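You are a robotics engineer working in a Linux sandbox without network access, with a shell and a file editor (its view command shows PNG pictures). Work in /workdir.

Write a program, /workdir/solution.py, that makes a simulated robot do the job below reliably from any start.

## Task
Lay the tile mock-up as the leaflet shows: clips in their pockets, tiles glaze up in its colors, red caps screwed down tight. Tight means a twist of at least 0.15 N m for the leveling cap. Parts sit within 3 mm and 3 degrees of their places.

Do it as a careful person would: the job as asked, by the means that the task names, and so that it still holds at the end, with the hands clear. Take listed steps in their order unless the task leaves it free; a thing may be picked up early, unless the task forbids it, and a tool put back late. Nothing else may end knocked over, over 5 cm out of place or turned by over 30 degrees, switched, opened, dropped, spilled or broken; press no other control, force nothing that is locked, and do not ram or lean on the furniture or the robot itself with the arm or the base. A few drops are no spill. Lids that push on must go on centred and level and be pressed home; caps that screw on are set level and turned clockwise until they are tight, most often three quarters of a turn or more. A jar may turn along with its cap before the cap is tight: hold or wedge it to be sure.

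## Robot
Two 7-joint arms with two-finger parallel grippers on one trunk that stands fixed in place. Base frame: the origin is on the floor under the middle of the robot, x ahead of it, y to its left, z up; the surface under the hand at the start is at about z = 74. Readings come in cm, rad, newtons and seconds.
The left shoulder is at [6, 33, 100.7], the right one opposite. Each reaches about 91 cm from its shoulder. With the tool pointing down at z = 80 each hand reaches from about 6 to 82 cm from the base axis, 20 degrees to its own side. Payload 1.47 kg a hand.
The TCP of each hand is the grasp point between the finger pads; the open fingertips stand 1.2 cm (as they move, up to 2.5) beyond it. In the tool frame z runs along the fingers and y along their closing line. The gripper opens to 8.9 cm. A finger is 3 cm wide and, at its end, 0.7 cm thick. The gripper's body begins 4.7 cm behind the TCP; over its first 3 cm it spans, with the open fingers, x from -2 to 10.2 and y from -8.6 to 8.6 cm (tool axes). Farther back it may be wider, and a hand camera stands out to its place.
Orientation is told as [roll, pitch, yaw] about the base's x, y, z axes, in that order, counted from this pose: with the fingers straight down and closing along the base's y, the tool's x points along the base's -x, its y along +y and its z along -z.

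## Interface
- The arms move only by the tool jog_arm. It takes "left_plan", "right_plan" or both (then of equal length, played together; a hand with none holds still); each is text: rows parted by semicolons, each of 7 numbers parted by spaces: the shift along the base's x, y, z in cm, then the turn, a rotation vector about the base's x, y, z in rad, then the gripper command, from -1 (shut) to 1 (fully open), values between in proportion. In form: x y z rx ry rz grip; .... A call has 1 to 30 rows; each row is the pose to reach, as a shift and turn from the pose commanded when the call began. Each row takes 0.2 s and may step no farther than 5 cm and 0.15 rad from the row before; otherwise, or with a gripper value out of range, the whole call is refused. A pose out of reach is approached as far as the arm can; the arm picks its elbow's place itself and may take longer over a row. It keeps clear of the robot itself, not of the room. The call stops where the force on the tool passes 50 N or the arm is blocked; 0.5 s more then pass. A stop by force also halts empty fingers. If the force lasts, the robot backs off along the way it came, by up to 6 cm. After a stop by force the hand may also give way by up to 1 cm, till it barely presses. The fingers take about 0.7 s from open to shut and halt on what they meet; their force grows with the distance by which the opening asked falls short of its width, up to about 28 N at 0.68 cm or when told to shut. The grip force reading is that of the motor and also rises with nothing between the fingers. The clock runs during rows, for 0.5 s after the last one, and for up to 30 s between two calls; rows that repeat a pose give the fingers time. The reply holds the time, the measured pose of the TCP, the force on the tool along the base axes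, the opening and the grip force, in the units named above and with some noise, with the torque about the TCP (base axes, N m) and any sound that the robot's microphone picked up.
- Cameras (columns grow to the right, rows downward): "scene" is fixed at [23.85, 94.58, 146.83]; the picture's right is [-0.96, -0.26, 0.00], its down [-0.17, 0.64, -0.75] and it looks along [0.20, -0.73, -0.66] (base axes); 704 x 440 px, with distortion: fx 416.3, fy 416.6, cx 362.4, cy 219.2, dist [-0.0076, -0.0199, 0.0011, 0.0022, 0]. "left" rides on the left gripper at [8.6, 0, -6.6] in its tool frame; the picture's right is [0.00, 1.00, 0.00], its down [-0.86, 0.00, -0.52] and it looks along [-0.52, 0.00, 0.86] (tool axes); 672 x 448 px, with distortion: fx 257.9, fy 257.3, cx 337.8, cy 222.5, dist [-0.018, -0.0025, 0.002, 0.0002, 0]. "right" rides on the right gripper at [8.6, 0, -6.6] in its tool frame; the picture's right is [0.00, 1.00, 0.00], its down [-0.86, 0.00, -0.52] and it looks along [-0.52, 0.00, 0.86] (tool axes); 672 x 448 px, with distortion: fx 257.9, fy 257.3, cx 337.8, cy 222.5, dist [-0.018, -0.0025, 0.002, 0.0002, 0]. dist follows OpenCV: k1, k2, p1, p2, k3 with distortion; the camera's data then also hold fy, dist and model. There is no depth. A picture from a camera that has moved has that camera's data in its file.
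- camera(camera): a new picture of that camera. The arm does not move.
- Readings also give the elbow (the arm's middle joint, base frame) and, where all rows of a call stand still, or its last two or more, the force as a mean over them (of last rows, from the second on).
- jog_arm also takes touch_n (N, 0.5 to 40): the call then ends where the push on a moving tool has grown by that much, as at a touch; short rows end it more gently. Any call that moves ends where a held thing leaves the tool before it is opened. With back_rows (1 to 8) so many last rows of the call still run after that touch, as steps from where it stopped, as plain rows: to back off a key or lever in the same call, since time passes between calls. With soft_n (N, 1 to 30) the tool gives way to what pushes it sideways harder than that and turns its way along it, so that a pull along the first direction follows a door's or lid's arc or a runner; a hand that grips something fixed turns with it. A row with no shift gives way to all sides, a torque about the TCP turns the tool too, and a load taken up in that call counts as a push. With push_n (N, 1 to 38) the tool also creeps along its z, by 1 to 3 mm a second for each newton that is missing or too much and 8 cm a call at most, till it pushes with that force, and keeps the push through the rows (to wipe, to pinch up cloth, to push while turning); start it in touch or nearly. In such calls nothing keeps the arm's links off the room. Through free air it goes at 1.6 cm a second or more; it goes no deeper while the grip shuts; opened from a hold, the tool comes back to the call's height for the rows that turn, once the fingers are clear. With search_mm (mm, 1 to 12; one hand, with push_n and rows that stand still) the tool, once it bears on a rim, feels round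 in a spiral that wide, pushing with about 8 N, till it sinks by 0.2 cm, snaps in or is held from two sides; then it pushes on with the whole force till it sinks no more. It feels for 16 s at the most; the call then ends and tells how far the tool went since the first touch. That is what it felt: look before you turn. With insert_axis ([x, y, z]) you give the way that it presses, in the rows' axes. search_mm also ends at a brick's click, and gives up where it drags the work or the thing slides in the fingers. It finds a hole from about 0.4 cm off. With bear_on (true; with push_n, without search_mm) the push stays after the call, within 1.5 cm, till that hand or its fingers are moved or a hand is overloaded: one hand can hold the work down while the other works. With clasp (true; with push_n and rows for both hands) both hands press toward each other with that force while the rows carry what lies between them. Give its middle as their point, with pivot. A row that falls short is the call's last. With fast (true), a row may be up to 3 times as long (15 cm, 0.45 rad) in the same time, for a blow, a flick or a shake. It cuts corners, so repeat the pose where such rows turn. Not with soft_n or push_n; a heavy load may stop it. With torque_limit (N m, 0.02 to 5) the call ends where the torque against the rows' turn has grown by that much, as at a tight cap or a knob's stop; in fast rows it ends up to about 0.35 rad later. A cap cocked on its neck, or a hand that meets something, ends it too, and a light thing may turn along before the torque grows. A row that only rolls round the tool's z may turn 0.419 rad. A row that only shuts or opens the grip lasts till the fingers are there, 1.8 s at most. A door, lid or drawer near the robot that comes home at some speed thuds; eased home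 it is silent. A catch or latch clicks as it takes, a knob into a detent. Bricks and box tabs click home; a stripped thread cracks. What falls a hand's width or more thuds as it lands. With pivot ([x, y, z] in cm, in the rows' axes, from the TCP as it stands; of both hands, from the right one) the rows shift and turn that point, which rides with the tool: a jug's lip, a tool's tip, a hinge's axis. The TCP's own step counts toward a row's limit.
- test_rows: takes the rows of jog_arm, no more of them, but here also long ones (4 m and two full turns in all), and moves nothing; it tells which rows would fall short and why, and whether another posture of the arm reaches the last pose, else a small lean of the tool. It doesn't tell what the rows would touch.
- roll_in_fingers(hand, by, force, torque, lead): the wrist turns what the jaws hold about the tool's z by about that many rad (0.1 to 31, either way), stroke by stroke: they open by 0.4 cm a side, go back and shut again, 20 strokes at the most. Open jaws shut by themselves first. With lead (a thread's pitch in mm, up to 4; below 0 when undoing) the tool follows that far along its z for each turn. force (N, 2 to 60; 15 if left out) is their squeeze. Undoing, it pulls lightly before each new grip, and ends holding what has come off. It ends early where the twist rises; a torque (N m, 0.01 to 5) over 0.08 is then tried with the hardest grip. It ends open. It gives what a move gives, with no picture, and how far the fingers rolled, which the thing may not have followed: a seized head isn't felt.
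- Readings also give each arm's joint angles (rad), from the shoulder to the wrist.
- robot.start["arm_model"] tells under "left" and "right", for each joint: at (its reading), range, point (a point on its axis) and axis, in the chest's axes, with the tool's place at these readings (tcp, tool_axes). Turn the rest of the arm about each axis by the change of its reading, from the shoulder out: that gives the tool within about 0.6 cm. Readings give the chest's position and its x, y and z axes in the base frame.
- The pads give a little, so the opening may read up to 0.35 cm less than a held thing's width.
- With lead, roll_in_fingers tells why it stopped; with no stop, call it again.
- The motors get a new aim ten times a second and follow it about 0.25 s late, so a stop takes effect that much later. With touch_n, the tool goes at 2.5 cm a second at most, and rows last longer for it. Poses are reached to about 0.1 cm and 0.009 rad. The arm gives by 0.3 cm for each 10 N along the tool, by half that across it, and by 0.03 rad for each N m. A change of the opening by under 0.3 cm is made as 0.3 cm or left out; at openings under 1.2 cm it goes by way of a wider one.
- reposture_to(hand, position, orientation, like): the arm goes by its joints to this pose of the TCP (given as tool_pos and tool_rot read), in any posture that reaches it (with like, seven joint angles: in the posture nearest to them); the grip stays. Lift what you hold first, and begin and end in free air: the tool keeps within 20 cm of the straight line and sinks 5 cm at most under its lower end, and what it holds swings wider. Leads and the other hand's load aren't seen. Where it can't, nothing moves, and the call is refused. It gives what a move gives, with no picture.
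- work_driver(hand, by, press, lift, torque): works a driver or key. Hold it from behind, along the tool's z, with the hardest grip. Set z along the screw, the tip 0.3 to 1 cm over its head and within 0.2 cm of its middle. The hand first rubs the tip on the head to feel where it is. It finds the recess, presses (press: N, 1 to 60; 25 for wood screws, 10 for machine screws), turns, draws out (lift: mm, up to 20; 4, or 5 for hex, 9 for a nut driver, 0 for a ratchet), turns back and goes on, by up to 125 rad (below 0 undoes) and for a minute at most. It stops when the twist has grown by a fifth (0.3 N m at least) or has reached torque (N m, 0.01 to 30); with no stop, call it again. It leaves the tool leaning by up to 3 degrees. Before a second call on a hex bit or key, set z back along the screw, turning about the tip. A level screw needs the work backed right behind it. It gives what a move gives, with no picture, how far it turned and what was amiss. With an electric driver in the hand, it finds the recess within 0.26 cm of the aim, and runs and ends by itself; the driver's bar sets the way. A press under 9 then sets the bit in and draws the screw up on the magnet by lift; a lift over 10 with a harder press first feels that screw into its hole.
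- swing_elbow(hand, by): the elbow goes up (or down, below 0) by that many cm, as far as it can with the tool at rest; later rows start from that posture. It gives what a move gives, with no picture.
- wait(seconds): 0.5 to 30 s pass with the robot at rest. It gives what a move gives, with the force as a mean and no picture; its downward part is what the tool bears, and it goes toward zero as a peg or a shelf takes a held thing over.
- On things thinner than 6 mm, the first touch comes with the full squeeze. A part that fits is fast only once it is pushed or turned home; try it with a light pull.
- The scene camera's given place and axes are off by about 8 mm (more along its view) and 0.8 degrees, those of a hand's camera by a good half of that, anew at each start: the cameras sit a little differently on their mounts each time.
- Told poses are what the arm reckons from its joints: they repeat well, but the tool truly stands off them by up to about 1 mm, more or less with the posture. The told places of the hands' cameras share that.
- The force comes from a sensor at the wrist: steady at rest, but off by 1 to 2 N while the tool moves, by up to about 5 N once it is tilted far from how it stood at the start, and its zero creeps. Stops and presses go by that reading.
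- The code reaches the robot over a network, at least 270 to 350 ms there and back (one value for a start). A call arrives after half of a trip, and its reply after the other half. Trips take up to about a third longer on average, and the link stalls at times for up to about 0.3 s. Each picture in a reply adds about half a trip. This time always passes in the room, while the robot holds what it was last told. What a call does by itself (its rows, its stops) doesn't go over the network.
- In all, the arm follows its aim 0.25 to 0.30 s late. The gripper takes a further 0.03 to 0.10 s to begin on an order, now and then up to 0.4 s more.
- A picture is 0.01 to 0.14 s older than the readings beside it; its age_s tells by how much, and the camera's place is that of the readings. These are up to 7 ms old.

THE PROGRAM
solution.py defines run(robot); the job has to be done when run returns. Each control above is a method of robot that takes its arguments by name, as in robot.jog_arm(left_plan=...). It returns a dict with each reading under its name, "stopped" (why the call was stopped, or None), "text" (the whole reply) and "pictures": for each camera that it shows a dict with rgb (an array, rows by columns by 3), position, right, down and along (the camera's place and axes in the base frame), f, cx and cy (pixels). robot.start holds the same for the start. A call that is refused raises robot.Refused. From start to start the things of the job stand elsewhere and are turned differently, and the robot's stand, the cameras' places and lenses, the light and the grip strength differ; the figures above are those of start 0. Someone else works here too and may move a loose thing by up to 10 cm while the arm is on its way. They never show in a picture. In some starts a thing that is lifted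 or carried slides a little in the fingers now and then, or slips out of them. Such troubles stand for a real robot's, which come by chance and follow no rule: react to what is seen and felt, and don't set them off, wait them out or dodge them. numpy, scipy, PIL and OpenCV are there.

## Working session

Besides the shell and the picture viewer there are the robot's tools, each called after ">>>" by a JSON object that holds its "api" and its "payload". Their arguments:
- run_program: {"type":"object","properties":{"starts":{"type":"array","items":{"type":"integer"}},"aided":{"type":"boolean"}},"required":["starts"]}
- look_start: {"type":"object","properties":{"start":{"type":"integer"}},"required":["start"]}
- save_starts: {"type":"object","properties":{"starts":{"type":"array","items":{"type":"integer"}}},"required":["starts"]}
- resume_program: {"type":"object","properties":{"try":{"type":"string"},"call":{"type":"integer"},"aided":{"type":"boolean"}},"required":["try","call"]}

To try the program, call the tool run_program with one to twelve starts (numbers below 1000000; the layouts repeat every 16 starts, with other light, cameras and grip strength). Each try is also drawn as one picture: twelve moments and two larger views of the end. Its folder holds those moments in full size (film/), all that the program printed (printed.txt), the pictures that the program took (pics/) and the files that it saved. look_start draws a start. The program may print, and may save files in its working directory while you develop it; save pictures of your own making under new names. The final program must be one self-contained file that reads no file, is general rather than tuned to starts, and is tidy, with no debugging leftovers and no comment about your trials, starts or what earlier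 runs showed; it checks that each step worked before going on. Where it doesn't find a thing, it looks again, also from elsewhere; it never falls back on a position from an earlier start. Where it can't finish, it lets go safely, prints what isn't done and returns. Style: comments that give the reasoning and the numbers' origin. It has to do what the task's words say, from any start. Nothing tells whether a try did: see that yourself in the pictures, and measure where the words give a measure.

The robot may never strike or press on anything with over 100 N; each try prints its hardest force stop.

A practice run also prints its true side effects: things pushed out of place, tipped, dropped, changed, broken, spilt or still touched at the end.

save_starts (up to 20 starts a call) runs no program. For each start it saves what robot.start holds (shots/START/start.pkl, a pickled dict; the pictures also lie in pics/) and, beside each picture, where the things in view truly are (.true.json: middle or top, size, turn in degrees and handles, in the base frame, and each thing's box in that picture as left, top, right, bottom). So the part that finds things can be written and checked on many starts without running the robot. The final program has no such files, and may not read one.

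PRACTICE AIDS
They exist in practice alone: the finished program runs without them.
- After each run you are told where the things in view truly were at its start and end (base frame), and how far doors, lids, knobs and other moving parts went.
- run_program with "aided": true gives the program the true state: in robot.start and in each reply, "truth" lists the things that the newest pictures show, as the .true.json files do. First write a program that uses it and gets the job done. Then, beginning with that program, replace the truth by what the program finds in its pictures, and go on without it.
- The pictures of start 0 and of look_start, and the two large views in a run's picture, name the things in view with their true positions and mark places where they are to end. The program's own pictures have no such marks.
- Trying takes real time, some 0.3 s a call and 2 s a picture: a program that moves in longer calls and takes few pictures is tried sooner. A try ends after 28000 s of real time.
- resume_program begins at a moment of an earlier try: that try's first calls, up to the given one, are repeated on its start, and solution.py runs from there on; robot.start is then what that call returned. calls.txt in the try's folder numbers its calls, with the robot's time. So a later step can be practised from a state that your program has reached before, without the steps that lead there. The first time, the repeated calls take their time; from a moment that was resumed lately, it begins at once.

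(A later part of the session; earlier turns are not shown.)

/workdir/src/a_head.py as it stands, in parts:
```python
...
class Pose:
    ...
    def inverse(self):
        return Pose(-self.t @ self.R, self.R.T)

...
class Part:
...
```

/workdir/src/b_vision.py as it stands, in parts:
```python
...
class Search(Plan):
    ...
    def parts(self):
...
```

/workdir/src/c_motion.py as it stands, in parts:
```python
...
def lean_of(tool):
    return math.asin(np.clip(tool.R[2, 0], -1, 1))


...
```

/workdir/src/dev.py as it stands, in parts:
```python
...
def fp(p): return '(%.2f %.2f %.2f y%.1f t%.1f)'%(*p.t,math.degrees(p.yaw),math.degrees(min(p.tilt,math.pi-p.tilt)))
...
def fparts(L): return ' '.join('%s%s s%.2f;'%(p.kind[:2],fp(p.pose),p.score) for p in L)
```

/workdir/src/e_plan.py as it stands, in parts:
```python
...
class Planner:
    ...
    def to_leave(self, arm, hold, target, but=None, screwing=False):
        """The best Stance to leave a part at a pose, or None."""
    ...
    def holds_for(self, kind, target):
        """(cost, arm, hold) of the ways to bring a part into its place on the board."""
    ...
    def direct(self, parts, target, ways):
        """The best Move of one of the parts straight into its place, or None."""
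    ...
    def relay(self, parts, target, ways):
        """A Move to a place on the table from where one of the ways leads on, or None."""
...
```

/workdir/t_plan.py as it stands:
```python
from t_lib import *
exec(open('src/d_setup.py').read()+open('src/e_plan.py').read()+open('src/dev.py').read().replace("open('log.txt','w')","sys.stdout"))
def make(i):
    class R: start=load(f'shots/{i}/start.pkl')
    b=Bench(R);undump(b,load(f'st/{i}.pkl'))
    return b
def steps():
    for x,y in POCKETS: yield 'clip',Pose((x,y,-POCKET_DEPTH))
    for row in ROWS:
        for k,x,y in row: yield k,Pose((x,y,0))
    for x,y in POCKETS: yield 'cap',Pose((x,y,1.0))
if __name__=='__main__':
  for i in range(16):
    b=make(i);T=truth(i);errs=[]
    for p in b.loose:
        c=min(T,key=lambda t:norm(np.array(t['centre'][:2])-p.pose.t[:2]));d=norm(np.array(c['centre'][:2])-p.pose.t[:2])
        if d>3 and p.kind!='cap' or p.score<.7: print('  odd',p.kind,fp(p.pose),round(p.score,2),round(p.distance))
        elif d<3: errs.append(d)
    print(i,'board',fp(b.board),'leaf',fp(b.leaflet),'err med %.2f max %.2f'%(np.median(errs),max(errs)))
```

```bash
cd /workdir && cat > t_plan2.py <<'E'
from t_plan import *
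def fh(h):
    t=h.pose.inverse();return 'w%.1f lean%.2f sh%.1f'%(h.width,lean_of(t),t.t[0] if h.width!=7.25 else t.t[1])
for i in map(int,sys.argv[1:]):
    b=make(i);b.loose=[p for p in b.loose if p.score>.6];P=Planner(b);print('==',i)
    for kind,loc in steps():
        t0=time.time();target=b.board*loc;out=[]
        for _ in range(3):
            ways=P.holds_for(kind,target);parts=[p for p in b.loose if p.kind==kind]
            if not ways: out.append('NO WAYS');break
            m=P.direct(parts,target,ways)
            if m: 
                s=P.to_leave(m.arm,m.hold,target);out.append('%s %s c%.2f d%.2f'%(m.arm.side[0],fh(m.hold),m.cost,s.drop));break
            m=P.relay(parts,target,ways)
            if not m: out.append('NO RELAY '+fparts(parts));break
            out.append('relay %s %s %s->%s'%(m.arm.side[0],fh(m.hold),fp(m.part.pose),fp(m.target)));m.part.pose=m.target
        b.loose.remove(m.part if m else parts[0]);b.laid.append(Part(kind,loc))
        if len(out)>1 or not m or m.cost>1.0: print(' ',kind,loc.t[:2],' | '.join(out),'%.1fs'%(time.time()-t0))
E
(python3 t_plan2.py 0 1 2 3 4 5 6 7 > p1.txt 2>&1 &  python3 t_plan2.py 8 9 10 11 12 13 14 15 > p2.txt 2>&1; wait); cat p1.txt p2.txt
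```

```text
== 0
  white [-7.75  2.75] l w5.0 lean0.00 sh0.0 c1.29 d0.68 1.1s
  teal [7.75 2.75] l w5.0 lean0.00 sh0.0 c1.19 d0.68 1.6s
  teal [ 0.   -2.75] l w5.0 lean0.00 sh0.0 c1.20 d0.68 1.9s
  teal [-7.75 -8.25] l w5.0 lean0.00 sh0.0 c1.42 d0.68 1.3s
  white [ 7.75 -8.25] l w5.0 lean0.00 sh0.0 c1.26 d0.68 1.2s
  cap [ 3.9 -5.5] relay l w2.9 lean0.12 sh0.2 (29.59 -34.51 73.98 y-0.0 t0.0)->(34.75 -15.65 73.98 y-0.0 t0.0) | r w2.9 lean0.00 sh0.0 c0.29 d0.00 0.1s
== 1
  clip [ 3.9 -5.5] NO RELAY cl(86.65 -19.06 74.00 y103.6 t0.0) s0.86; 0.0s
  white [-7.75  2.75] l w5.0 lean0.00 sh0.0 c1.36 d0.68 1.0s
  teal [7.75 2.75] l w5.0 lean0.00 sh0.0 c1.20 d0.68 1.2s
  teal [ 0.   -2.75] l w5.0 lean0.00 sh0.0 c1.22 d0.68 1.8s
  teal [-7.75 -8.25] l w5.0 lean0.00 sh0.0 c1.27 d0.68 1.1s
  white [ 7.75 -8.25] NO RELAY wh(76.59 61.26 74.00 y132.4 t0.0) s0.96; 1.3s
  cap [-11.6  -5.5] relay r w2.9 lean0.00 sh0.0 (61.54 -34.48 74.00 y-0.0 t0.0)->(55.18 -6.69 74.00 y-0.0 t0.0) | l w2.9 lean0.00 sh0.0 c0.32 d0.00 0.1s
== 2
  yellow [-11.625   8.25 ] r w7.2 lean0.40 sh-0.1 c1.41 d0.32 0.2s
  white [-7.75  2.75] l w5.0 lean0.00 sh0.0 c1.33 d0.68 1.0s
  teal [7.75 2.75] l w5.0 lean0.00 sh0.0 c1.19 d0.68 1.2s
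  teal [ 0.   -2.75] l w5.0 lean0.00 sh0.0 c1.21 d0.68 1.8s
  teal [-7.75 -8.25] l w5.0 lean0.00 sh0.0 c1.24 d0.68 1.1s
  white [ 7.75 -8.25] l w5.0 lean0.00 sh0.0 c1.31 d0.68 1.5s
== 3
  yellow [-11.625   8.25 ] l w5.0 lean0.25 sh0.0 c1.41 d0.32 0.1s
  white [-7.75  2.75] l w5.0 lean0.00 sh0.0 c1.25 d0.68 0.9s
  teal [7.75 2.75] l w5.0 lean0.00 sh0.0 c1.19 d0.68 1.4s
  yellow [11.625 -2.75 ] r w7.2 lean0.85 sh0.3 c2.38 d0.32 0.7s
  teal [ 0.   -2.75] l w5.0 lean0.00 sh0.0 c1.21 d0.68 1.6s
  teal [-7.75 -8.25] l w5.0 lean0.00 sh0.0 c1.24 d0.68 1.2s
  white [ 7.75 -8.25] l w5.0 lean0.00 sh0.0 c1.27 d0.68 1.4s
== 4
  clip [ 3.9 -5.5] NO RELAY cl(74.93 -13.61 74.03 y114.5 t0.0) s0.84; 0.0s
  white [-7.75  2.75] l w5.0 lean0.00 sh0.0 c1.23 d0.68 1.2s
  teal [7.75 2.75] l w5.0 lean0.00 sh0.0 c1.22 d0.68 1.0s
  teal [ 0.   -2.75] l w5.0 lean0.00 sh0.0 c1.22 d0.68 1.9s
  teal [-7.75 -8.25] l w5.0 lean0.00 sh0.0 c1.28 d0.68 1.3s
  white [ 7.75 -8.25] l w5.0 lean0.00 sh0.0 c1.32 d0.68 1.0s
== 5
  yellow [-11.625   8.25 ] r w7.2 lean0.55 sh-0.1 c1.74 d0.32 0.2s
  white [-7.75  2.75] l w5.0 lean0.00 sh0.0 c1.32 d0.68 0.9s
  teal [7.75 2.75] l w5.0 lean0.00 sh0.0 c1.20 d0.68 1.3s
  teal [ 0.   -2.75] l w5.0 lean0.00 sh0.0 c1.22 d0.68 1.7s
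  teal [-7.75 -8.25] l w5.0 lean0.00 sh0.0 c1.25 d0.68 1.0s
  white [ 7.75 -8.25] l w5.0 lean0.00 sh0.0 c1.41 d0.68 1.3s
== 6
  white [-7.75  2.75] l w5.0 lean0.00 sh0.0 c1.23 d0.68 0.7s
  teal [7.75 2.75] l w5.0 lean0.00 sh0.0 c1.20 d0.68 0.9s
  orange [-11.625  -2.75 ] r w7.2 lean0.55 sh-0.1 c1.71 d0.32 0.3s
  teal [ 0.   -2.75] l w5.0 lean0.00 sh0.0 c1.22 d0.68 1.4s
  teal [-7.75 -8.25] l w5.0 lean0.12 sh1.0 c1.76 d0.68 1.0s
  white [ 7.75 -8.25] l w5.0 lean0.00 sh0.0 c1.28 d0.68 1.2s
  cap [-3.9  5.5] relay r w2.9 lean0.00 sh0.0 (57.09 -20.78 74.02 y-0.0 t0.0)->(60.80 -8.01 74.02 y-0.0 t0.0) | l w2.9 lean0.00 sh0.0 c0.35 d0.00 0.2s
  cap [-11.6  -5.5] relay r w2.9 lean0.00 sh0.0 (66.51 -24.48 74.02 y-0.0 t0.0)->(60.80 -8.01 74.02 y-0.0 t0.0) | l w2.9 lean0.00 sh0.0 c0.37 d0.00 0.1s
== 7
  white [-7.75  2.75] l w5.0 lean0.00 sh0.0 c1.28 d0.68 1.4s
  teal [7.75 2.75] l w5.0 lean0.00 sh0.0 c1.16 d0.68 1.3s
  teal [ 0.   -2.75] l w5.0 lean0.00 sh0.0 c1.19 d0.68 1.9s
  teal [-7.75 -8.25] l w5.0 lean0.00 sh0.0 c1.22 d0.68 1.0s
  white [ 7.75 -8.25] l w5.0 lean0.00 sh0.0 c1.26 d0.68 1.2s
  cap [ 3.9 -5.5] relay r w2.9 lean0.12 sh0.2 (27.24 -44.73 73.98 y-0.0 t0.0)->(33.06 -25.19 73.98 y-0.0 t0.0) | l w2.9 lean0.00 sh0.0 c0.27 d0.00 0.1s
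== 8
  white [-7.75  2.75] l w5.0 lean0.00 sh0.0 c1.22 d0.68 1.1s
  teal [7.75 2.75] l w5.0 lean0.00 sh0.0 c1.18 d0.68 1.3s
  teal [ 0.   -2.75] l w5.0 lean0.00 sh0.0 c1.20 d0.68 1.8s
  teal [-7.75 -8.25] l w5.0 lean0.00 sh0.0 c1.34 d0.68 1.1s
  white [ 7.75 -8.25] l w5.0 lean0.00 sh0.0 c1.19 d0.68 0.9s
== 9
  clip [ 3.9 -5.5] NO RELAY cl(86.85 -36.10 73.97 y124.8 t0.0) s0.88; 0.0s
  yellow [-11.625   8.25 ] r w7.2 lean0.25 sh-0.1 c1.18 d0.32 0.2s
  white [-7.75  2.75] l w5.0 lean0.00 sh0.0 c1.27 d0.68 1.0s
  teal [7.75 2.75] l w5.0 lean0.00 sh0.0 c1.20 d0.68 1.2s
  teal [ 0.   -2.75] l w5.0 lean0.00 sh0.0 c1.23 d0.68 1.9s
  teal [-7.75 -8.25] l w5.0 lean0.12 sh0.0 c1.45 d0.68 1.4s
  white [ 7.75 -8.25] l w5.0 lean0.70 sh0.3 c2.27 d0.56 1.5s
  cap [ 3.9 -5.5] relay r w2.9 lean0.12 sh0.2 (75.29 -12.81 73.97 y-0.0 t0.0)->(58.14 -21.05 73.97 y-0.0 t0.0) | r w2.9 lean0.00 sh0.0 c0.49 d0.00 0.1s
== 10
  yellow [-11.625   8.25 ] l w7.2 lean0.12 sh0.8 c1.12 d0.32 0.1s
  white [-7.75  2.75] l w5.0 lean0.00 sh0.0 c1.25 d0.68 0.7s
  teal [7.75 2.75] l w5.0 lean0.00 sh0.0 c1.23 d0.68 1.2s
  orange [-11.625  -2.75 ] l w7.2 lean0.55 sh0.7 c1.83 d0.32 0.3s
  yellow [11.625 -2.75 ] r w7.2 lean0.12 sh0.8 c1.06 d0.32 0.5s
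  teal [ 0.   -2.75] l w5.0 lean0.00 sh0.0 c1.28 d0.68 1.4s
  teal [-7.75 -8.25] l w5.0 lean0.00 sh0.0 c1.31 d0.68 1.0s
  white [ 7.75 -8.25] l w5.0 lean0.00 sh0.0 c1.28 d0.68 1.0s
== 11
  white [-7.75  2.75] l w5.0 lean0.00 sh0.0 c1.34 d0.68 0.9s
  teal [7.75 2.75] l w5.0 lean0.00 sh0.0 c1.20 d0.68 1.2s
  yellow [11.625 -2.75 ] relay r w5.0 lean0.25 sh0.0 (77.61 -10.22 74.02 y13.5 t0.0)->(61.95 -1.90 74.02 y30.0 t0.0) | l w7.2 lean0.00 sh0.0 c0.64 d0.32 1.2s
  teal [ 0.   -2.75] l w5.0 lean0.00 sh0.0 c1.25 d0.68 1.5s
  teal [-7.75 -8.25] l w5.0 lean0.00 sh0.0 c1.35 d0.68 1.0s
  white [ 7.75 -8.25] l w5.0 lean0.70 sh0.3 c2.36 d0.56 0.9s
== 12
  white [-7.75  2.75] l w5.0 lean0.00 sh0.0 c1.31 d0.68 1.4s
  teal [7.75 2.75] l w5.0 lean0.00 sh0.0 c1.19 d0.68 1.4s
  teal [ 0.   -2.75] l w5.0 lean0.00 sh0.0 c1.21 d0.68 1.7s
  teal [-7.75 -8.25] l w5.0 lean0.00 sh0.0 c1.25 d0.68 1.0s
  white [ 7.75 -8.25] l w5.0 lean0.00 sh-3.5 c2.81 d0.68 0.9s
== 13
  yellow [-11.625   8.25 ] l w5.0 lean0.25 sh0.0 c1.37 d0.32 0.2s
  white [-7.75  2.75] l w5.0 lean0.00 sh0.0 c1.24 d0.68 0.9s
  teal [7.75 2.75] l w5.0 lean0.00 sh0.0 c1.18 d0.68 1.2s
  orange [-11.625  -2.75 ] r w7.2 lean0.12 sh-0.0 c1.03 d0.32 0.4s
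  yellow [11.625 -2.75 ] r w7.2 lean0.85 sh0.3 c2.32 d0.32 0.5s
  teal [ 0.   -2.75] l w5.0 lean0.00 sh0.0 c1.20 d0.68 1.8s
  teal [-7.75 -8.25] relay r w5.0 lean0.85 sh4.2 (77.79 6.67 74.02 y79.5 t0.0)->(53.96 31.93 74.02 y-0.0 t0.0) | l w5.0 lean0.00 sh0.0 c1.20 d0.68 2.8s
  white [ 7.75 -8.25] NO RELAY wh(80.41 50.31 74.02 y101.2 t0.0) s0.96; 1.2s
== 14
  clip [ 3.9 -5.5] l w0.4 lean0.40 sh0.7 c1.40 d0.00 0.0s
  white [-7.75  2.75] l w5.0 lean0.00 sh0.0 c1.42 d0.68 0.9s
  teal [7.75 2.75] l w5.0 lean0.00 sh0.0 c1.36 d0.68 0.8s
  orange [-11.625  -2.75 ] r w7.2 lean0.40 sh-0.1 c1.39 d0.32 0.4s
  yellow [11.625 -2.75 ] relay r w7.2 lean0.00 sh0.0 (76.00 -40.63 74.02 y169.8 t0.0)->(46.22 -13.74 74.02 y90.0 t0.0) | l w7.2 lean0.00 sh0.0 c0.65 d0.32 0.9s
  teal [ 0.   -2.75] l w5.0 lean0.00 sh0.0 c1.47 d0.68 1.2s
  teal [-7.75 -8.25] l w5.0 lean0.12 sh0.0 c1.74 d0.68 0.5s
  white [ 7.75 -8.25] l w5.0 lean0.12 sh1.0 c1.78 d0.68 0.6s
  cap [11.6  5.5] relay r w2.9 lean0.00 sh0.0 (65.17 -13.47 74.02 y-0.0 t0.0)->(58.22 -11.74 74.02 y-0.0 t0.0) | l w2.9 lean0.00 sh0.0 c0.36 d0.00 0.1s
  cap [ 3.9 -5.5] relay r w2.9 lean0.40 sh0.7 (83.82 -23.22 74.02 y-0.0 t0.0)->(58.22 -11.74 74.02 y-0.0 t0.0) | l w2.9 lean0.00 sh0.0 c0.37 d0.00 0.1s
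== 15
  white [-7.75  2.75] l w5.0 lean0.00 sh0.0 c1.22 d0.68 1.0s
  teal [7.75 2.75] l w5.0 lean0.00 sh0.0 c1.20 d0.68 1.3s
  teal [ 0.   -2.75] l w5.0 lean0.00 sh0.0 c1.34 d0.68 1.5s
  teal [-7.75 -8.25] NO RELAY te(32.50 31.09 74.03 y177.8 t0.0) s0.92; 1.3s
  white [ 7.75 -8.25] l w5.0 lean0.00 sh0.0 c1.18 d0.68 0.8s
```

```bash
cd /workdir && cat src/x_e1.py src/x_e2.py src/x_e3.py; head -20 runs/016_start6/calls.txt; cat runs/013_start6/log.txt | cut -c1-260 | tail -40
```

```text
def run(robot):
    log(list(robot.start))
    robot=Rec(robot);b=restore(robot);L,R=b.arms
    try:
        for (x,y,yaw),pk,off in (((49.8,-24.2,25),(11.6,5.5),0),((46.3,-7.3,3),(3.9,-5.5),0.12)):
            clip=Part('clip',Pose.level(x,y,b.table,math.radians(yaw)))
            hold=pick(b,R,clip,math.pi,.36,1.8,3.0)
            inhand(R,clip,hold,R.view())
            goal=nearest(R,b.board*Pose((*pk,0)),hold)
            b.travel(R,goal.shifted(6*UP));R.move(goal.shifted(1.2*UP))
            v=R.view();h=inhand(R,clip,hold,v);h=inhand(R,clip,hold,v,(.3,.3,.02,.01,.02,.02))
            f=fit_board(v,b.board,BOARD_SPREAD,others=Part('clip',R.pose*h).pieces());log('board',fp(f.pose),f.share,f.count,f.spread.round(3))
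            goal=nearest(R,f.pose*Pose((pk[0]+off,pk[1]+off,0)),h);log('goal',fp(goal))
            R.move(goal.shifted(.5*UP))
            R.feel(goal.shifted(-.7*UP),4,.1);log('dz',R.pose.t-goal.t)
            R.play([R.aim]*5,[0]*5,push_n=6);log('dz',R.pose.t-goal.t)
            R.view()
            R.play([R.aim]*5,[0]*5,push_n=10,search_mm=3);log('dz',R.pose.t-goal.t)
            v=R.view();inhand(R,clip,hold,v)
            R.set_opening(3);R.move(R.aim.shifted(5*UP));v=R.view()
            f=fit_board(v,b.board,BOARD_SPREAD);c=fit_part(v,Part('clip',f.pose*Pose((*pk,-.3))),(.3,.3,.3,.1,.1,.1));log('clip on board',fp(f.pose.inverse()*c.pose),c.share,c.spread.round(3))
    except Exception: log(_tb.format_exc());print('FAILED')
def pick2(b,arm,part,yaw,width,tip,opening,lean=0):
    def tool():
        t=tool_pose((0,0,0),part.pose.yaw+yaw,lean)
        return t.shifted(part.pose.t+(tip+1.5*abs(math.sin(lean)))*UP-t((0,0,finger_length(width))))
    b.travel(arm,tool().shifted(6*UP),opening)
    f=fit_part(arm.view(),part);log('fit',fp(f.pose),f.share,f.count,f.spread.round(3));part.pose=f.pose
    arm.move(tool().shifted(2.5*UP));arm.move(tool())
    arm.set_opening(0);hold=arm.pose.inverse()*part.pose
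    log('hold',hold.t.round(2),turn_vector(DOWN@hold.R).round(3))
    arm.view()
    arm.move(arm.aim.shifted(6*UP));robot_.wait(seconds=.5)
    return hold
def run(robot):
    global robot_
    robot_=robot=Rec(robot);b=restore(robot);L,R=b.arms
    b.board=Pose.level(59.8,14.6,75.42,math.radians(-88.6))
    b.laid=[Part('clip',Pose((*p,-.4))) for p in((11.6,5.5),(3.9,-5.5))]
    try:
        for arm,kind,(x,y,yaw),gy,w,tip,lean,cell,off in ((R,'orange',(61.8,-36.1,149),math.pi/2,7.25,.1,.25,(11.625,8.25),.15),(L,'teal',(49.5,37.7,176),0,5,.45,0,(7.75,2.75),-.15)):
            part=Part(kind,Pose.level(x,y,b.table,math.radians(yaw)))
            gy=min((gy,gy+math.pi),key=lambda g:abs(arm.twist(tool_pose(part.pose.t,part.pose.yaw+g))))
            hold=pick2(b,arm,part,gy,w,tip,min(w+2,8.9),lean)
            inhand(arm,part,hold,arm.view())
            goal=nearest(arm,b.board*Pose((*cell,0)),hold);log('spare',arm.spare_reach(goal.shifted(6*UP)))
            b.travel(arm,goal.shifted(6*UP))
            v=arm.view();h=inhand(arm,part,hold,v);h=inhand(arm,part,hold,v,(.3,.3,.02,.01,.02,.02))
            f=fit_board(v,b.board,BOARD_SPREAD,b.laid,others=Part(kind,arm.pose*h).pieces());log('board',fp(f.pose),f.share,f.count,f.spread.round(3));b.board=f.pose
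            goal=nearest(arm,f.pose*Pose((cell[0],cell[1]+off,0)),h);log('goal',fp(goal))
            arm.move(goal.shifted(4*UP));arm.view()
            arm.feel(goal.shifted(1*UP),5,.4);arm.view()
            arm.feel(goal.shifted(-.3*UP),4,.1);log('dz',arm.pose.t-goal.t)
            arm.view()
            arm.play([arm.aim],[arm.opening+.8]);arm.view();arm.move(arm.aim.shifted(6*UP));v=arm.view()
            b.laid.append(Part(kind,Pose((*cell,0))))
            f=fit_board(v,b.board,BOARD_SPREAD,b.laid);c=fit_part(v,Part(kind,f.pose*Pose((*cell,0))),(.3,.3,.3,.1,.1,.1));log('on board',fp(f.pose.inverse()*c.pose),c.share,c.spread.round(3))
        cap=Part('cap',Pose.level(57.05,-20.85,b.table,0))
        hold=pick2(b,R,cap,math.pi,3,1.0,5.5)
        inhand(R,cap,hold,R.view())
        goal=R.twisted(b.board((11.6,5.5,3.5))+hold.t[2]*UP,-1.0)
        b.travel(R,goal.shifted(2*UP))
        v=R.view();h=inhand(R,cap,hold,v)
        f=fit_board(v,b.board,BOARD_SPREAD,b.laid,others=Part('cap',R.pose*h).pieces());log('board',fp(f.pose),f.share,f.count,f.spread.round(3));b.board=f.pose
        goal=Pose(b.board((11.6,5.5,3.5))-goal.R@hold.t,goal.R);log('goal',fp(goal))
        R.move(goal.shifted(.5*UP));R.view()
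        R.feel(goal.shifted(-3*UP),4,.15);log('dz',R.pose.t-goal.t);R.view()
    except Exception: log(_tb.format_exc());print('FAILED')
def run(robot):
    robot=Rec(robot);b=restore(robot);L,R=b.arms
    try:
        R.set_opening(0);R.play([R.aim]*3,[0]*3)
        for d in [-.015]*6+[-.05]*8+[.05]*16+[-.03]*6:
            rows=[R.aim.nudged((0,0,0,0,0,d))]
            R.play(rows*3,[0]*3)
        R.set_opening(4.4)
    except Exception: log(_tb.format_exc());print('FAILED')
1 7.4 s jog_arm
2 9.6 s jog_arm
3 9.9 s camera
4 12.8 s jog_arm
5 13.1 s camera
6 15.7 s jog_arm
7 16.0 s camera
8 18.6 s jog_arm
9 18.8 s camera
10 23.9 s jog_arm
11 30.0 s jog_arm
12 31.4 s jog_arm
13 32.6 s jog_arm
14 32.9 s camera
15 35.7 s jog_arm
16 39.5 s jog_arm
17 40.0 s camera
18 42.5 s jog_arm
19 43.0 s camera
20 45.7 s jog_arm
  #3 294s jog_ r  [65.57, 3.03, 79.98] [0.002, 0.014, -3.109] F [-0.8, 0.7, -0.1] M [-0.23, -0.05, 0.14] w 2.88 el 112 q7 0.541  
  #4 296s jog_ r  [65.57, 3.02, 79.98] [0.002, 0.014, -3.124] F [0.0, 0.5, -0.4] M [-0.03, -0.02, 0.26] w 2.88 el 112 q7 0.555  
  #5 298s jog_ r  [65.57, 3.03, 79.98] [0.002, 0.014, 3.14] F [0.0, 0.1, -0.4] M [-0.04, 0.01, 0.26] w 2.88 el 112 q7 0.574  
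  #6 299s jog_ r  [65.56, 3.03, 79.98] [0.002, 0.014, 3.121] F [0.1, 0.5, -0.1] M [-0.12, 0.01, 0.29] w 2.88 el 112 q7 0.592  
  #7 301s jog_ r  [65.56, 3.02, 79.98] [0.002, 0.014, 3.098] F [0.4, 0.4, -0.1] M [-0.04, 0.0, 0.29] w 2.88 el 112 q7 0.613  
  #8 302s jog_ r  [65.56, 3.02, 79.98] [0.0, 0.014, 3.079] F [0.0, 0.5, 0.1] M [-0.15, -0.02, 0.31] w 2.88 el 112 q7 0.63  
  #9 304s jog_ r  [65.56, 3.02, 79.98] [0.0, 0.014, 3.06] F [0.4, 0.9, -0.1] M [-0.21, -0.02, 0.29] w 2.88 el 112 q7 0.648  
  #10 306s jog_ r  [65.56, 3.02, 79.98] [0.0, 0.012, 3.04] F [-0.7, -0.1, 0.9] M [-0.15, 0.03, 0.21] w 2.88 el 112 q7 0.667  
  #11 307s jog_ r  [65.56, 3.02, 79.97] [0.0, 0.012, 3.018] F [-0.1, 0.1, 0.2] M [0.04, -0.03, 0.26] w 2.88 el 112 q7 0.688  
  #12 309s jog_ r  [65.56, 3.02, 79.97] [0.0, 0.012, 2.997] F [-0.6, -0.3, 0.4] M [0.04, 0.0, 0.19] w 2.88 el 112 q7 0.707  
  #13 311s jog_ r  [65.56, 3.02, 79.97] [0.0, 0.012, 2.976] F [-0.2, 0.4, 0.2] M [-0.21, -0.06, 0.22] w 2.88 el 112 q7 0.726  
  #14 312s jog_ r  [65.55, 3.02, 79.97] [0.0, 0.012, 2.955] F [-0.2, 0.0, 0.2] M [0.04, 0.0, 0.19] w 2.88 el 112 q7 0.745  
  #15 313s jog_ r  [65.56, 3.03, 79.97] [0.0, 0.012, 2.944] F [0.0, 0.6, -0.1] M [-0.08, -0.01, -0.01] w 4.4 el 112 q7 0.754  
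  #16 326s roll r {'by': 1.0, 'force': 15, 'torque': 0.3, 'lead': 2.5} [65.55, 3.03, 79.99] [-0.005, 0.012, 2.637] F [0.1, 0.6, -0.3] M [-0.09, 0.0, 0.0] w 4.4 el 112 q7 1.04 STOP {'fingers rolled': 0.192, 'strokes': 2}
: [[1.0, 0.0, 0.0], [0.0, 1.0, 0.0], [0.0, 0.0, 1.0]]
fingers rolled: 0.192
strokes: 2
stopped: the twist at the wrist rose to the torque asked for
  #17 337s roll r {'by': 1.0, 'force': 15, 'torque': 0.4, 'lead': 2.5} [65.56, 3.02, 79.98] [-0.003, 0.016, 2.564] F [-0.1, 0.5, 0.2] M [-0.06, -0.03, 0.0] w 4.2 el 112 q7 1.11 STOP {'fingers rolled': 0.035, 'strokes': 2}
: [[1.0, 0.0, 0.0], [0.0, 1.0, 0.0], [0.0, 0.0, 1.0]]
fingers rolled: 0.035
strokes: 2
stopped: the twist at the wrist rose to the torque asked for
  #18 352s roll r {'by': 1.0, 'force': 15, 'torque': 0.5, 'lead': 2.5} [65.54, 3.04, 79.99] [-0.012, 0.0, 1.545] F [0.0, 0.5, -0.1] M [-0.07, 0.0, 0.02] w 4.2 el 112 q7 2.059  {'fingers rolled': 0.995, 'strokes': 2}
: [[1.0, 0.0, 0.0], [0.0, 1.0, 0.0], [0.0, 0.0, 1.0]]
fingers rolled: 0.995
strokes: 2
  #19 367s roll r {'by': 1.0, 'force': 15, 'torque': 0.6, 'lead': 2.5} [65.55, 2.99, 79.94] [-0.009, 0.009, 1.609] F [-0.1, 0.7, 0.4] M [-0.09, -0.03, 0.0] w 4.28 el 112 q7 2.002  {'fingers rolled': 0.995, 'strokes': 2}
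: [[1.0, 0.0, 0.0], [0.0, 1.0, 0.0], [0.0, 0.0, 1.0]]
fingers rolled: 0.995
strokes: 2
  #20 381s roll r {'by': 1.0, 'force': 15, 'torque': 0.8, 'lead': 2.5} [65.56, 3.04, 79.96] [0.0, 0.012, 1.677] F [-0.1, 0.6, 0.0] M [-0.09, -0.02, 0.01] w 4.4 el 111 q7 1.943  {'fingers rolled': 0.995, 'strokes': 2}
: [[1.0, 0.0, 0.0], [0.0, 1.0, 0.0], [0.0, 0.0, 1.0]]
fingers rolled: 0.995
strokes: 2
  #21 396s roll r {'by': 1.0, 'force': 15, 'torque': 1.0, 'lead': 2.5} [65.53, 3.13, 79.99] [0.0, 0.015, 1.747] F [0.1, 0.5, 0.1] M [-0.05, 0.0, 0.01] w 4.36 el 111 q7 1.881  {'fingers rolled': 0.995, 'strokes': 2}
: [[1.0, 0.0, 0.0], [0.0, 1.0, 0.0], [0.0, 0.0, 1.0]]
fingers rolled: 0.995
strokes: 2
  #22 camera right 
```

```bash
cd /workdir && cut -c1-260 runs/012_start6/log.txt | tail -30; cut -c1-230 runs/010_start6/log.txt | tail -48
```

```text
  #8 camera right 
  #9 255s roll r {'by': 6.0, 'force': 15, 'torque': 0.2, 'lead': 2.5} [65.54, 3.13, 80.14] [-0.005, 0.005, 1.647] F [0.1, 0.6, -0.1] M [-0.08, 0.0, 0.0] w 4.36 el 112 q7 1.97  {'fingers rolled': 6.004, 'strokes': 3}
: [[1.0, 0.0, 0.0], [0.0, 1.0, 0.0], [0.0, 0.0, 1.0]]
fingers rolled: 6.004
strokes: 3
  #10 camera right 
  #11 290s roll r {'by': 6.0, 'force': 15, 'torque': 0.2, 'lead': 2.5} [65.6, 3.05, 80.02] [0.002, 0.014, -3.093] F [0.1, 0.7, -0.3] M [-0.09, 0.01, -0.01] w 4.36 el 112 q7 0.527 STOP {'fingers rolled': 5.236, 'strokes': 4}
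: [[1.0, 0.0, 0.0], [0.0, 1.0, 0.0], [0.0, 0.0, 1.0]]
fingers rolled: 5.236
strokes: 4
stopped: the twist at the wrist rose to the torque asked for
  #12 camera right 
  #13 302s roll r {'by': 6.0, 'force': 15, 'torque': 0.2, 'lead': 2.5} [65.63, 3.05, 80.02] [0.0, 0.016, 3.131] F [0.1, 0.3, -0.1] M [-0.04, 0.01, 0.0] w 4.28 el 112 q7 0.579 STOP {'fingers rolled': 0.035, 'strokes': 2}
: [[1.0, 0.0, 0.0], [0.0, 1.0, 0.0], [0.0, 0.0, 1.0]]
fingers rolled: 0.035
strokes: 2
stopped: the twist at the wrist rose to the torque asked for
  #14 camera right 
  #15 314s roll r {'by': 6.0, 'force': 15, 'torque': 0.2, 'lead': 2.5} [65.62, 3.05, 80.03] [0.0, 0.016, 3.049] F [-0.1, 0.3, -0.5] M [-0.04, -0.03, -0.02] w 4.36 el 112 q7 0.658 STOP {'fingers rolled': 0.035, 'strokes': 2}
: [[1.0, 0.0, 0.0], [0.0, 1.0, 0.0], [0.0, 0.0, 1.0]]
fingers rolled: 0.035
strokes: 2
stopped: the twist at the wrist rose to the torque asked for
  #16 camera right 
  #17 327s roll r {'by': 6.0, 'force': 15, 'torque': 0.2, 'lead': 2.5} [65.64, 3.04, 80.05] [-0.002, 0.016, 2.819] F [0.1, 0.6, -0.6] M [-0.07, -0.01, 0.0] w 4.28 el 112 q7 0.873 STOP {'fingers rolled': 0.035, 'strokes': 2}
: [[1.0, 0.0, 0.0], [0.0, 1.0, 0.0], [0.0, 0.0, 1.0]]
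fingers rolled: 0.035
strokes: 2
stopped: the twist at the wrist rose to the torque asked for
  #18 camera right 
board (59.95 14.73 75.43 y-88.1 t0.0) 0.9722222222222222 175 [0.009 0.008 0.009 0.    0.    0.001]
goal (65.84 3.16 79.75 y-88.0 t0.2)
  #12 69s jog_ r  [65.82, 3.27, 80.32] [0.009, 0.0, -1.534] F [-0.4, 0.2, 0.2] M [-0.02, -0.08, 0.0] w 0.32 el 110 q7 -0.84  
  #13 72s jog_ r {'touch_n': 4} [65.85, 3.24, 79.33] [0.007, -0.002, -1.534] F [-1.0, 0.4, 3.2] M [-0.05, 0.03, 0.0] w 0.32 el 110 q7 -0.84  
dz [ 0.00529762  0.07714506 -0.4217055 ]
  #14 74s jog_ r {'push_n': 6} [65.89, 3.25, 79.33] [0.009, -0.002, -1.536] F [-2.3, -0.3, 6.3] M [-0.12, 0.07, -0.02] w 0.32 el 110 q7 -0.84  
dz [ 0.04529762  0.08714506 -0.4217055 ]
  #15 camera right 
  #16 81s jog_ r {'push_n': 10, 'search_mm': 3} [65.42, 2.99, 79.39] [0.026, 0.007, -1.541] F [-0.7, 0.4, 1.1] M [-0.03, -0.03, -0.02] w 0.36 el 111 q7 -0.812 STOP {'the right tool went since the first touch': [-0.45, -0.26, 0.05]
dz [-0.42470238 -0.17285494 -0.3617055 ]
  #17 camera right 
inhand [0.03 0.   4.23] [ 2.000e-03  3.200e-02 -3.139e+00] 0.9696969696969697 32 [0.1   0.014 0.079 0.038 0.078 0.02 ]
  #18 83s jog_ r  [65.42, 2.99, 79.38] [0.026, 0.007, -1.541] F [-0.4, 0.3, 0.2] M [-0.03, -0.06, -0.01] w 3.0 el 111 q7 -0.812  
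  #19 84s jog_ r  [65.44, 2.96, 84.34] [0.026, 0.007, -1.541] F [-0.4, 0.9, -0.6] M [-0.12, -0.06, -0.01] w 3.0 el 113 q7 -0.831  
  #20 camera right 
clip on board (11.67 5.43 -0.34 y0.2 t1.1) 1.0 [0.072 0.017 0.121 0.043 0.024 0.018]
  #21 88s jog_ r  [46.32, -7.32, 84.31] [-0.002, -0.002, -3.089] F [0.3, 0.2, 0.0] M [-0.01, 0.04, 0.0] w 3.0 el 128 q7 0.623  
  #22 camera right 
fit (46.31 -7.26 74.02 y3.6 t0.0) 1.0 49 [0.017 0.016 0.    0.    0.    0.014]
  #23 90s jog_ r  [46.31, -7.25, 80.77] [0.004, 0.004, -3.08] F [0.2, -0.1, 0.1] M [0.03, 0.01, 0.01] w 3.0 el 127 q7 0.667  
  #24 91s jog_ r  [46.39, -7.15, 78.26] [0.004, 0.004, -3.079] F [-0.1, 0.4, 0.3] M [-0.03, -0.01, -0.01] w 3.0 el 126 q7 0.723  
  #25 92s jog_ r  [46.32, -7.25, 78.2] [0.004, 0.004, -3.079] F [0.0, 0.1, 0.2] M [0.01, -0.01, -0.01] w 0.32 el 126 q7 0.721  
hold [-0.03 -0.01  4.18] [-0.006  0.006  3.141]
  #26 camera right 
  #27 94s jog_ r  [46.29, -7.33, 84.19] [0.004, 0.002, -3.08] F [-0.3, -0.1, -0.3] M [0.01, -0.06, 0.0] w 0.32 el 128 q7 0.635  
  #28 camera right 
inhand [-0.02 -0.12  4.17] [ 0.006 -0.07   3.134] 0.59375 19 [0.189 0.032 0.253 0.046 0.092 0.023]
  #29 98s jog_ r  [54.62, 10.6, 85.54] [0.01, 0.002, -1.539] F [-0.1, 0.0, -0.5] M [0.01, -0.04, -0.01] w 0.32 el 117 q7 -0.599  
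  #30 99s jog_ r  [54.58, 10.64, 80.73] [0.004, 0.005, -1.541] F [-0.1, 0.0, -0.5] M [0.01, -0.02, 0.0] w 0.32 el 116 q7 -0.585  
  #31 camera right 
inhand [0.27 0.01 4.05] [-0.05   0.022  3.14 ] 1.0 35 [0.093 0.012 0.073 0.037 0.074 0.017]
inhand [0.22 0.01 4.17] [ 0.006 -0.007 -3.141] 1.0 35 [0.033 0.014 0.019 0.01  0.02  0.012]
board (59.80 14.61 75.42 y-88.6 t0.0) 0.9251700680272109 272 [0.009 0.004 0.006 0.    0.    0.001]
goal (54.50 10.22 79.59 y-88.6 t0.3)
  #32 100s jog_ r  [54.54, 10.19, 80.19] [0.004, 0.007, -1.548] F [-0.1, 0.8, 0.0] M [-0.12, -0.01, -0.01] w 0.32 el 116 q7 -0.576  
  #33 102s jog_ r {'touch_n': 4} [54.53, 10.2, 80.01] [0.002, 0.007, -1.548] F [-0.4, 0.3, 0.7] M [-0.04, -0.05, 0.0] w 0.32 el 116 q7 -0.576 STOP 
dz [ 0.02709862 -0.02378896  0.41957477]
  #34 104s jog_ r {'push_n': 6} [54.57, 10.25, 80.01] [0.004, 0.005, -1.548] F [-1.5, -1.0, 6.2] M [-0.19, 0.01, -0.01] w 0.32 el 115 q7 -0.576  
dz [0.06709862 0.02621104 0.41957477]
  #35 camera right 
  #36 108s jog_ r {'push_n': 10, 'search_mm': 3} [54.47, 10.36, 79.22] [0.003, 0.017, -1.548] F [-0.1, 0.3, 0.9] M [0.02, 0.07, 0.02] w 0.32 el 115 q7 -0.574 STOP {'the right tool went since the first touch': [-0.12, 0.1, -0.79], 
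dz [-0.03290138  0.13621104 -0.37042523]
  #37 camera right 
inhand [ 0.09 -0.    4.07] [ 0.032 -0.015 -3.139] 0.9705882352941176 33 [0.097 0.013 0.077 0.037 0.077 0.018]
  #38 109s jog_ r  [54.47, 10.36, 79.21] [0.003, 0.017, -1.548] F [0.3, 0.0, 0.1] M [0.02, 0.04, 0.01] w 3.0 el 115 q7 -0.574  
  #39 110s jog_ r  [54.45, 10.45, 84.22] [0.003, 0.017, -1.548] F [-0.1, 0.6, -0.2] M [-0.08, -0.03, -0.01] w 3.0 el 117 q7 -0.595  
  #40 camera right 
clip on board (3.95 -5.44 -0.30 y0.1 t0.6) 1.0 [0.068 0.016 0.117 0.042 0.022 0.018]
```

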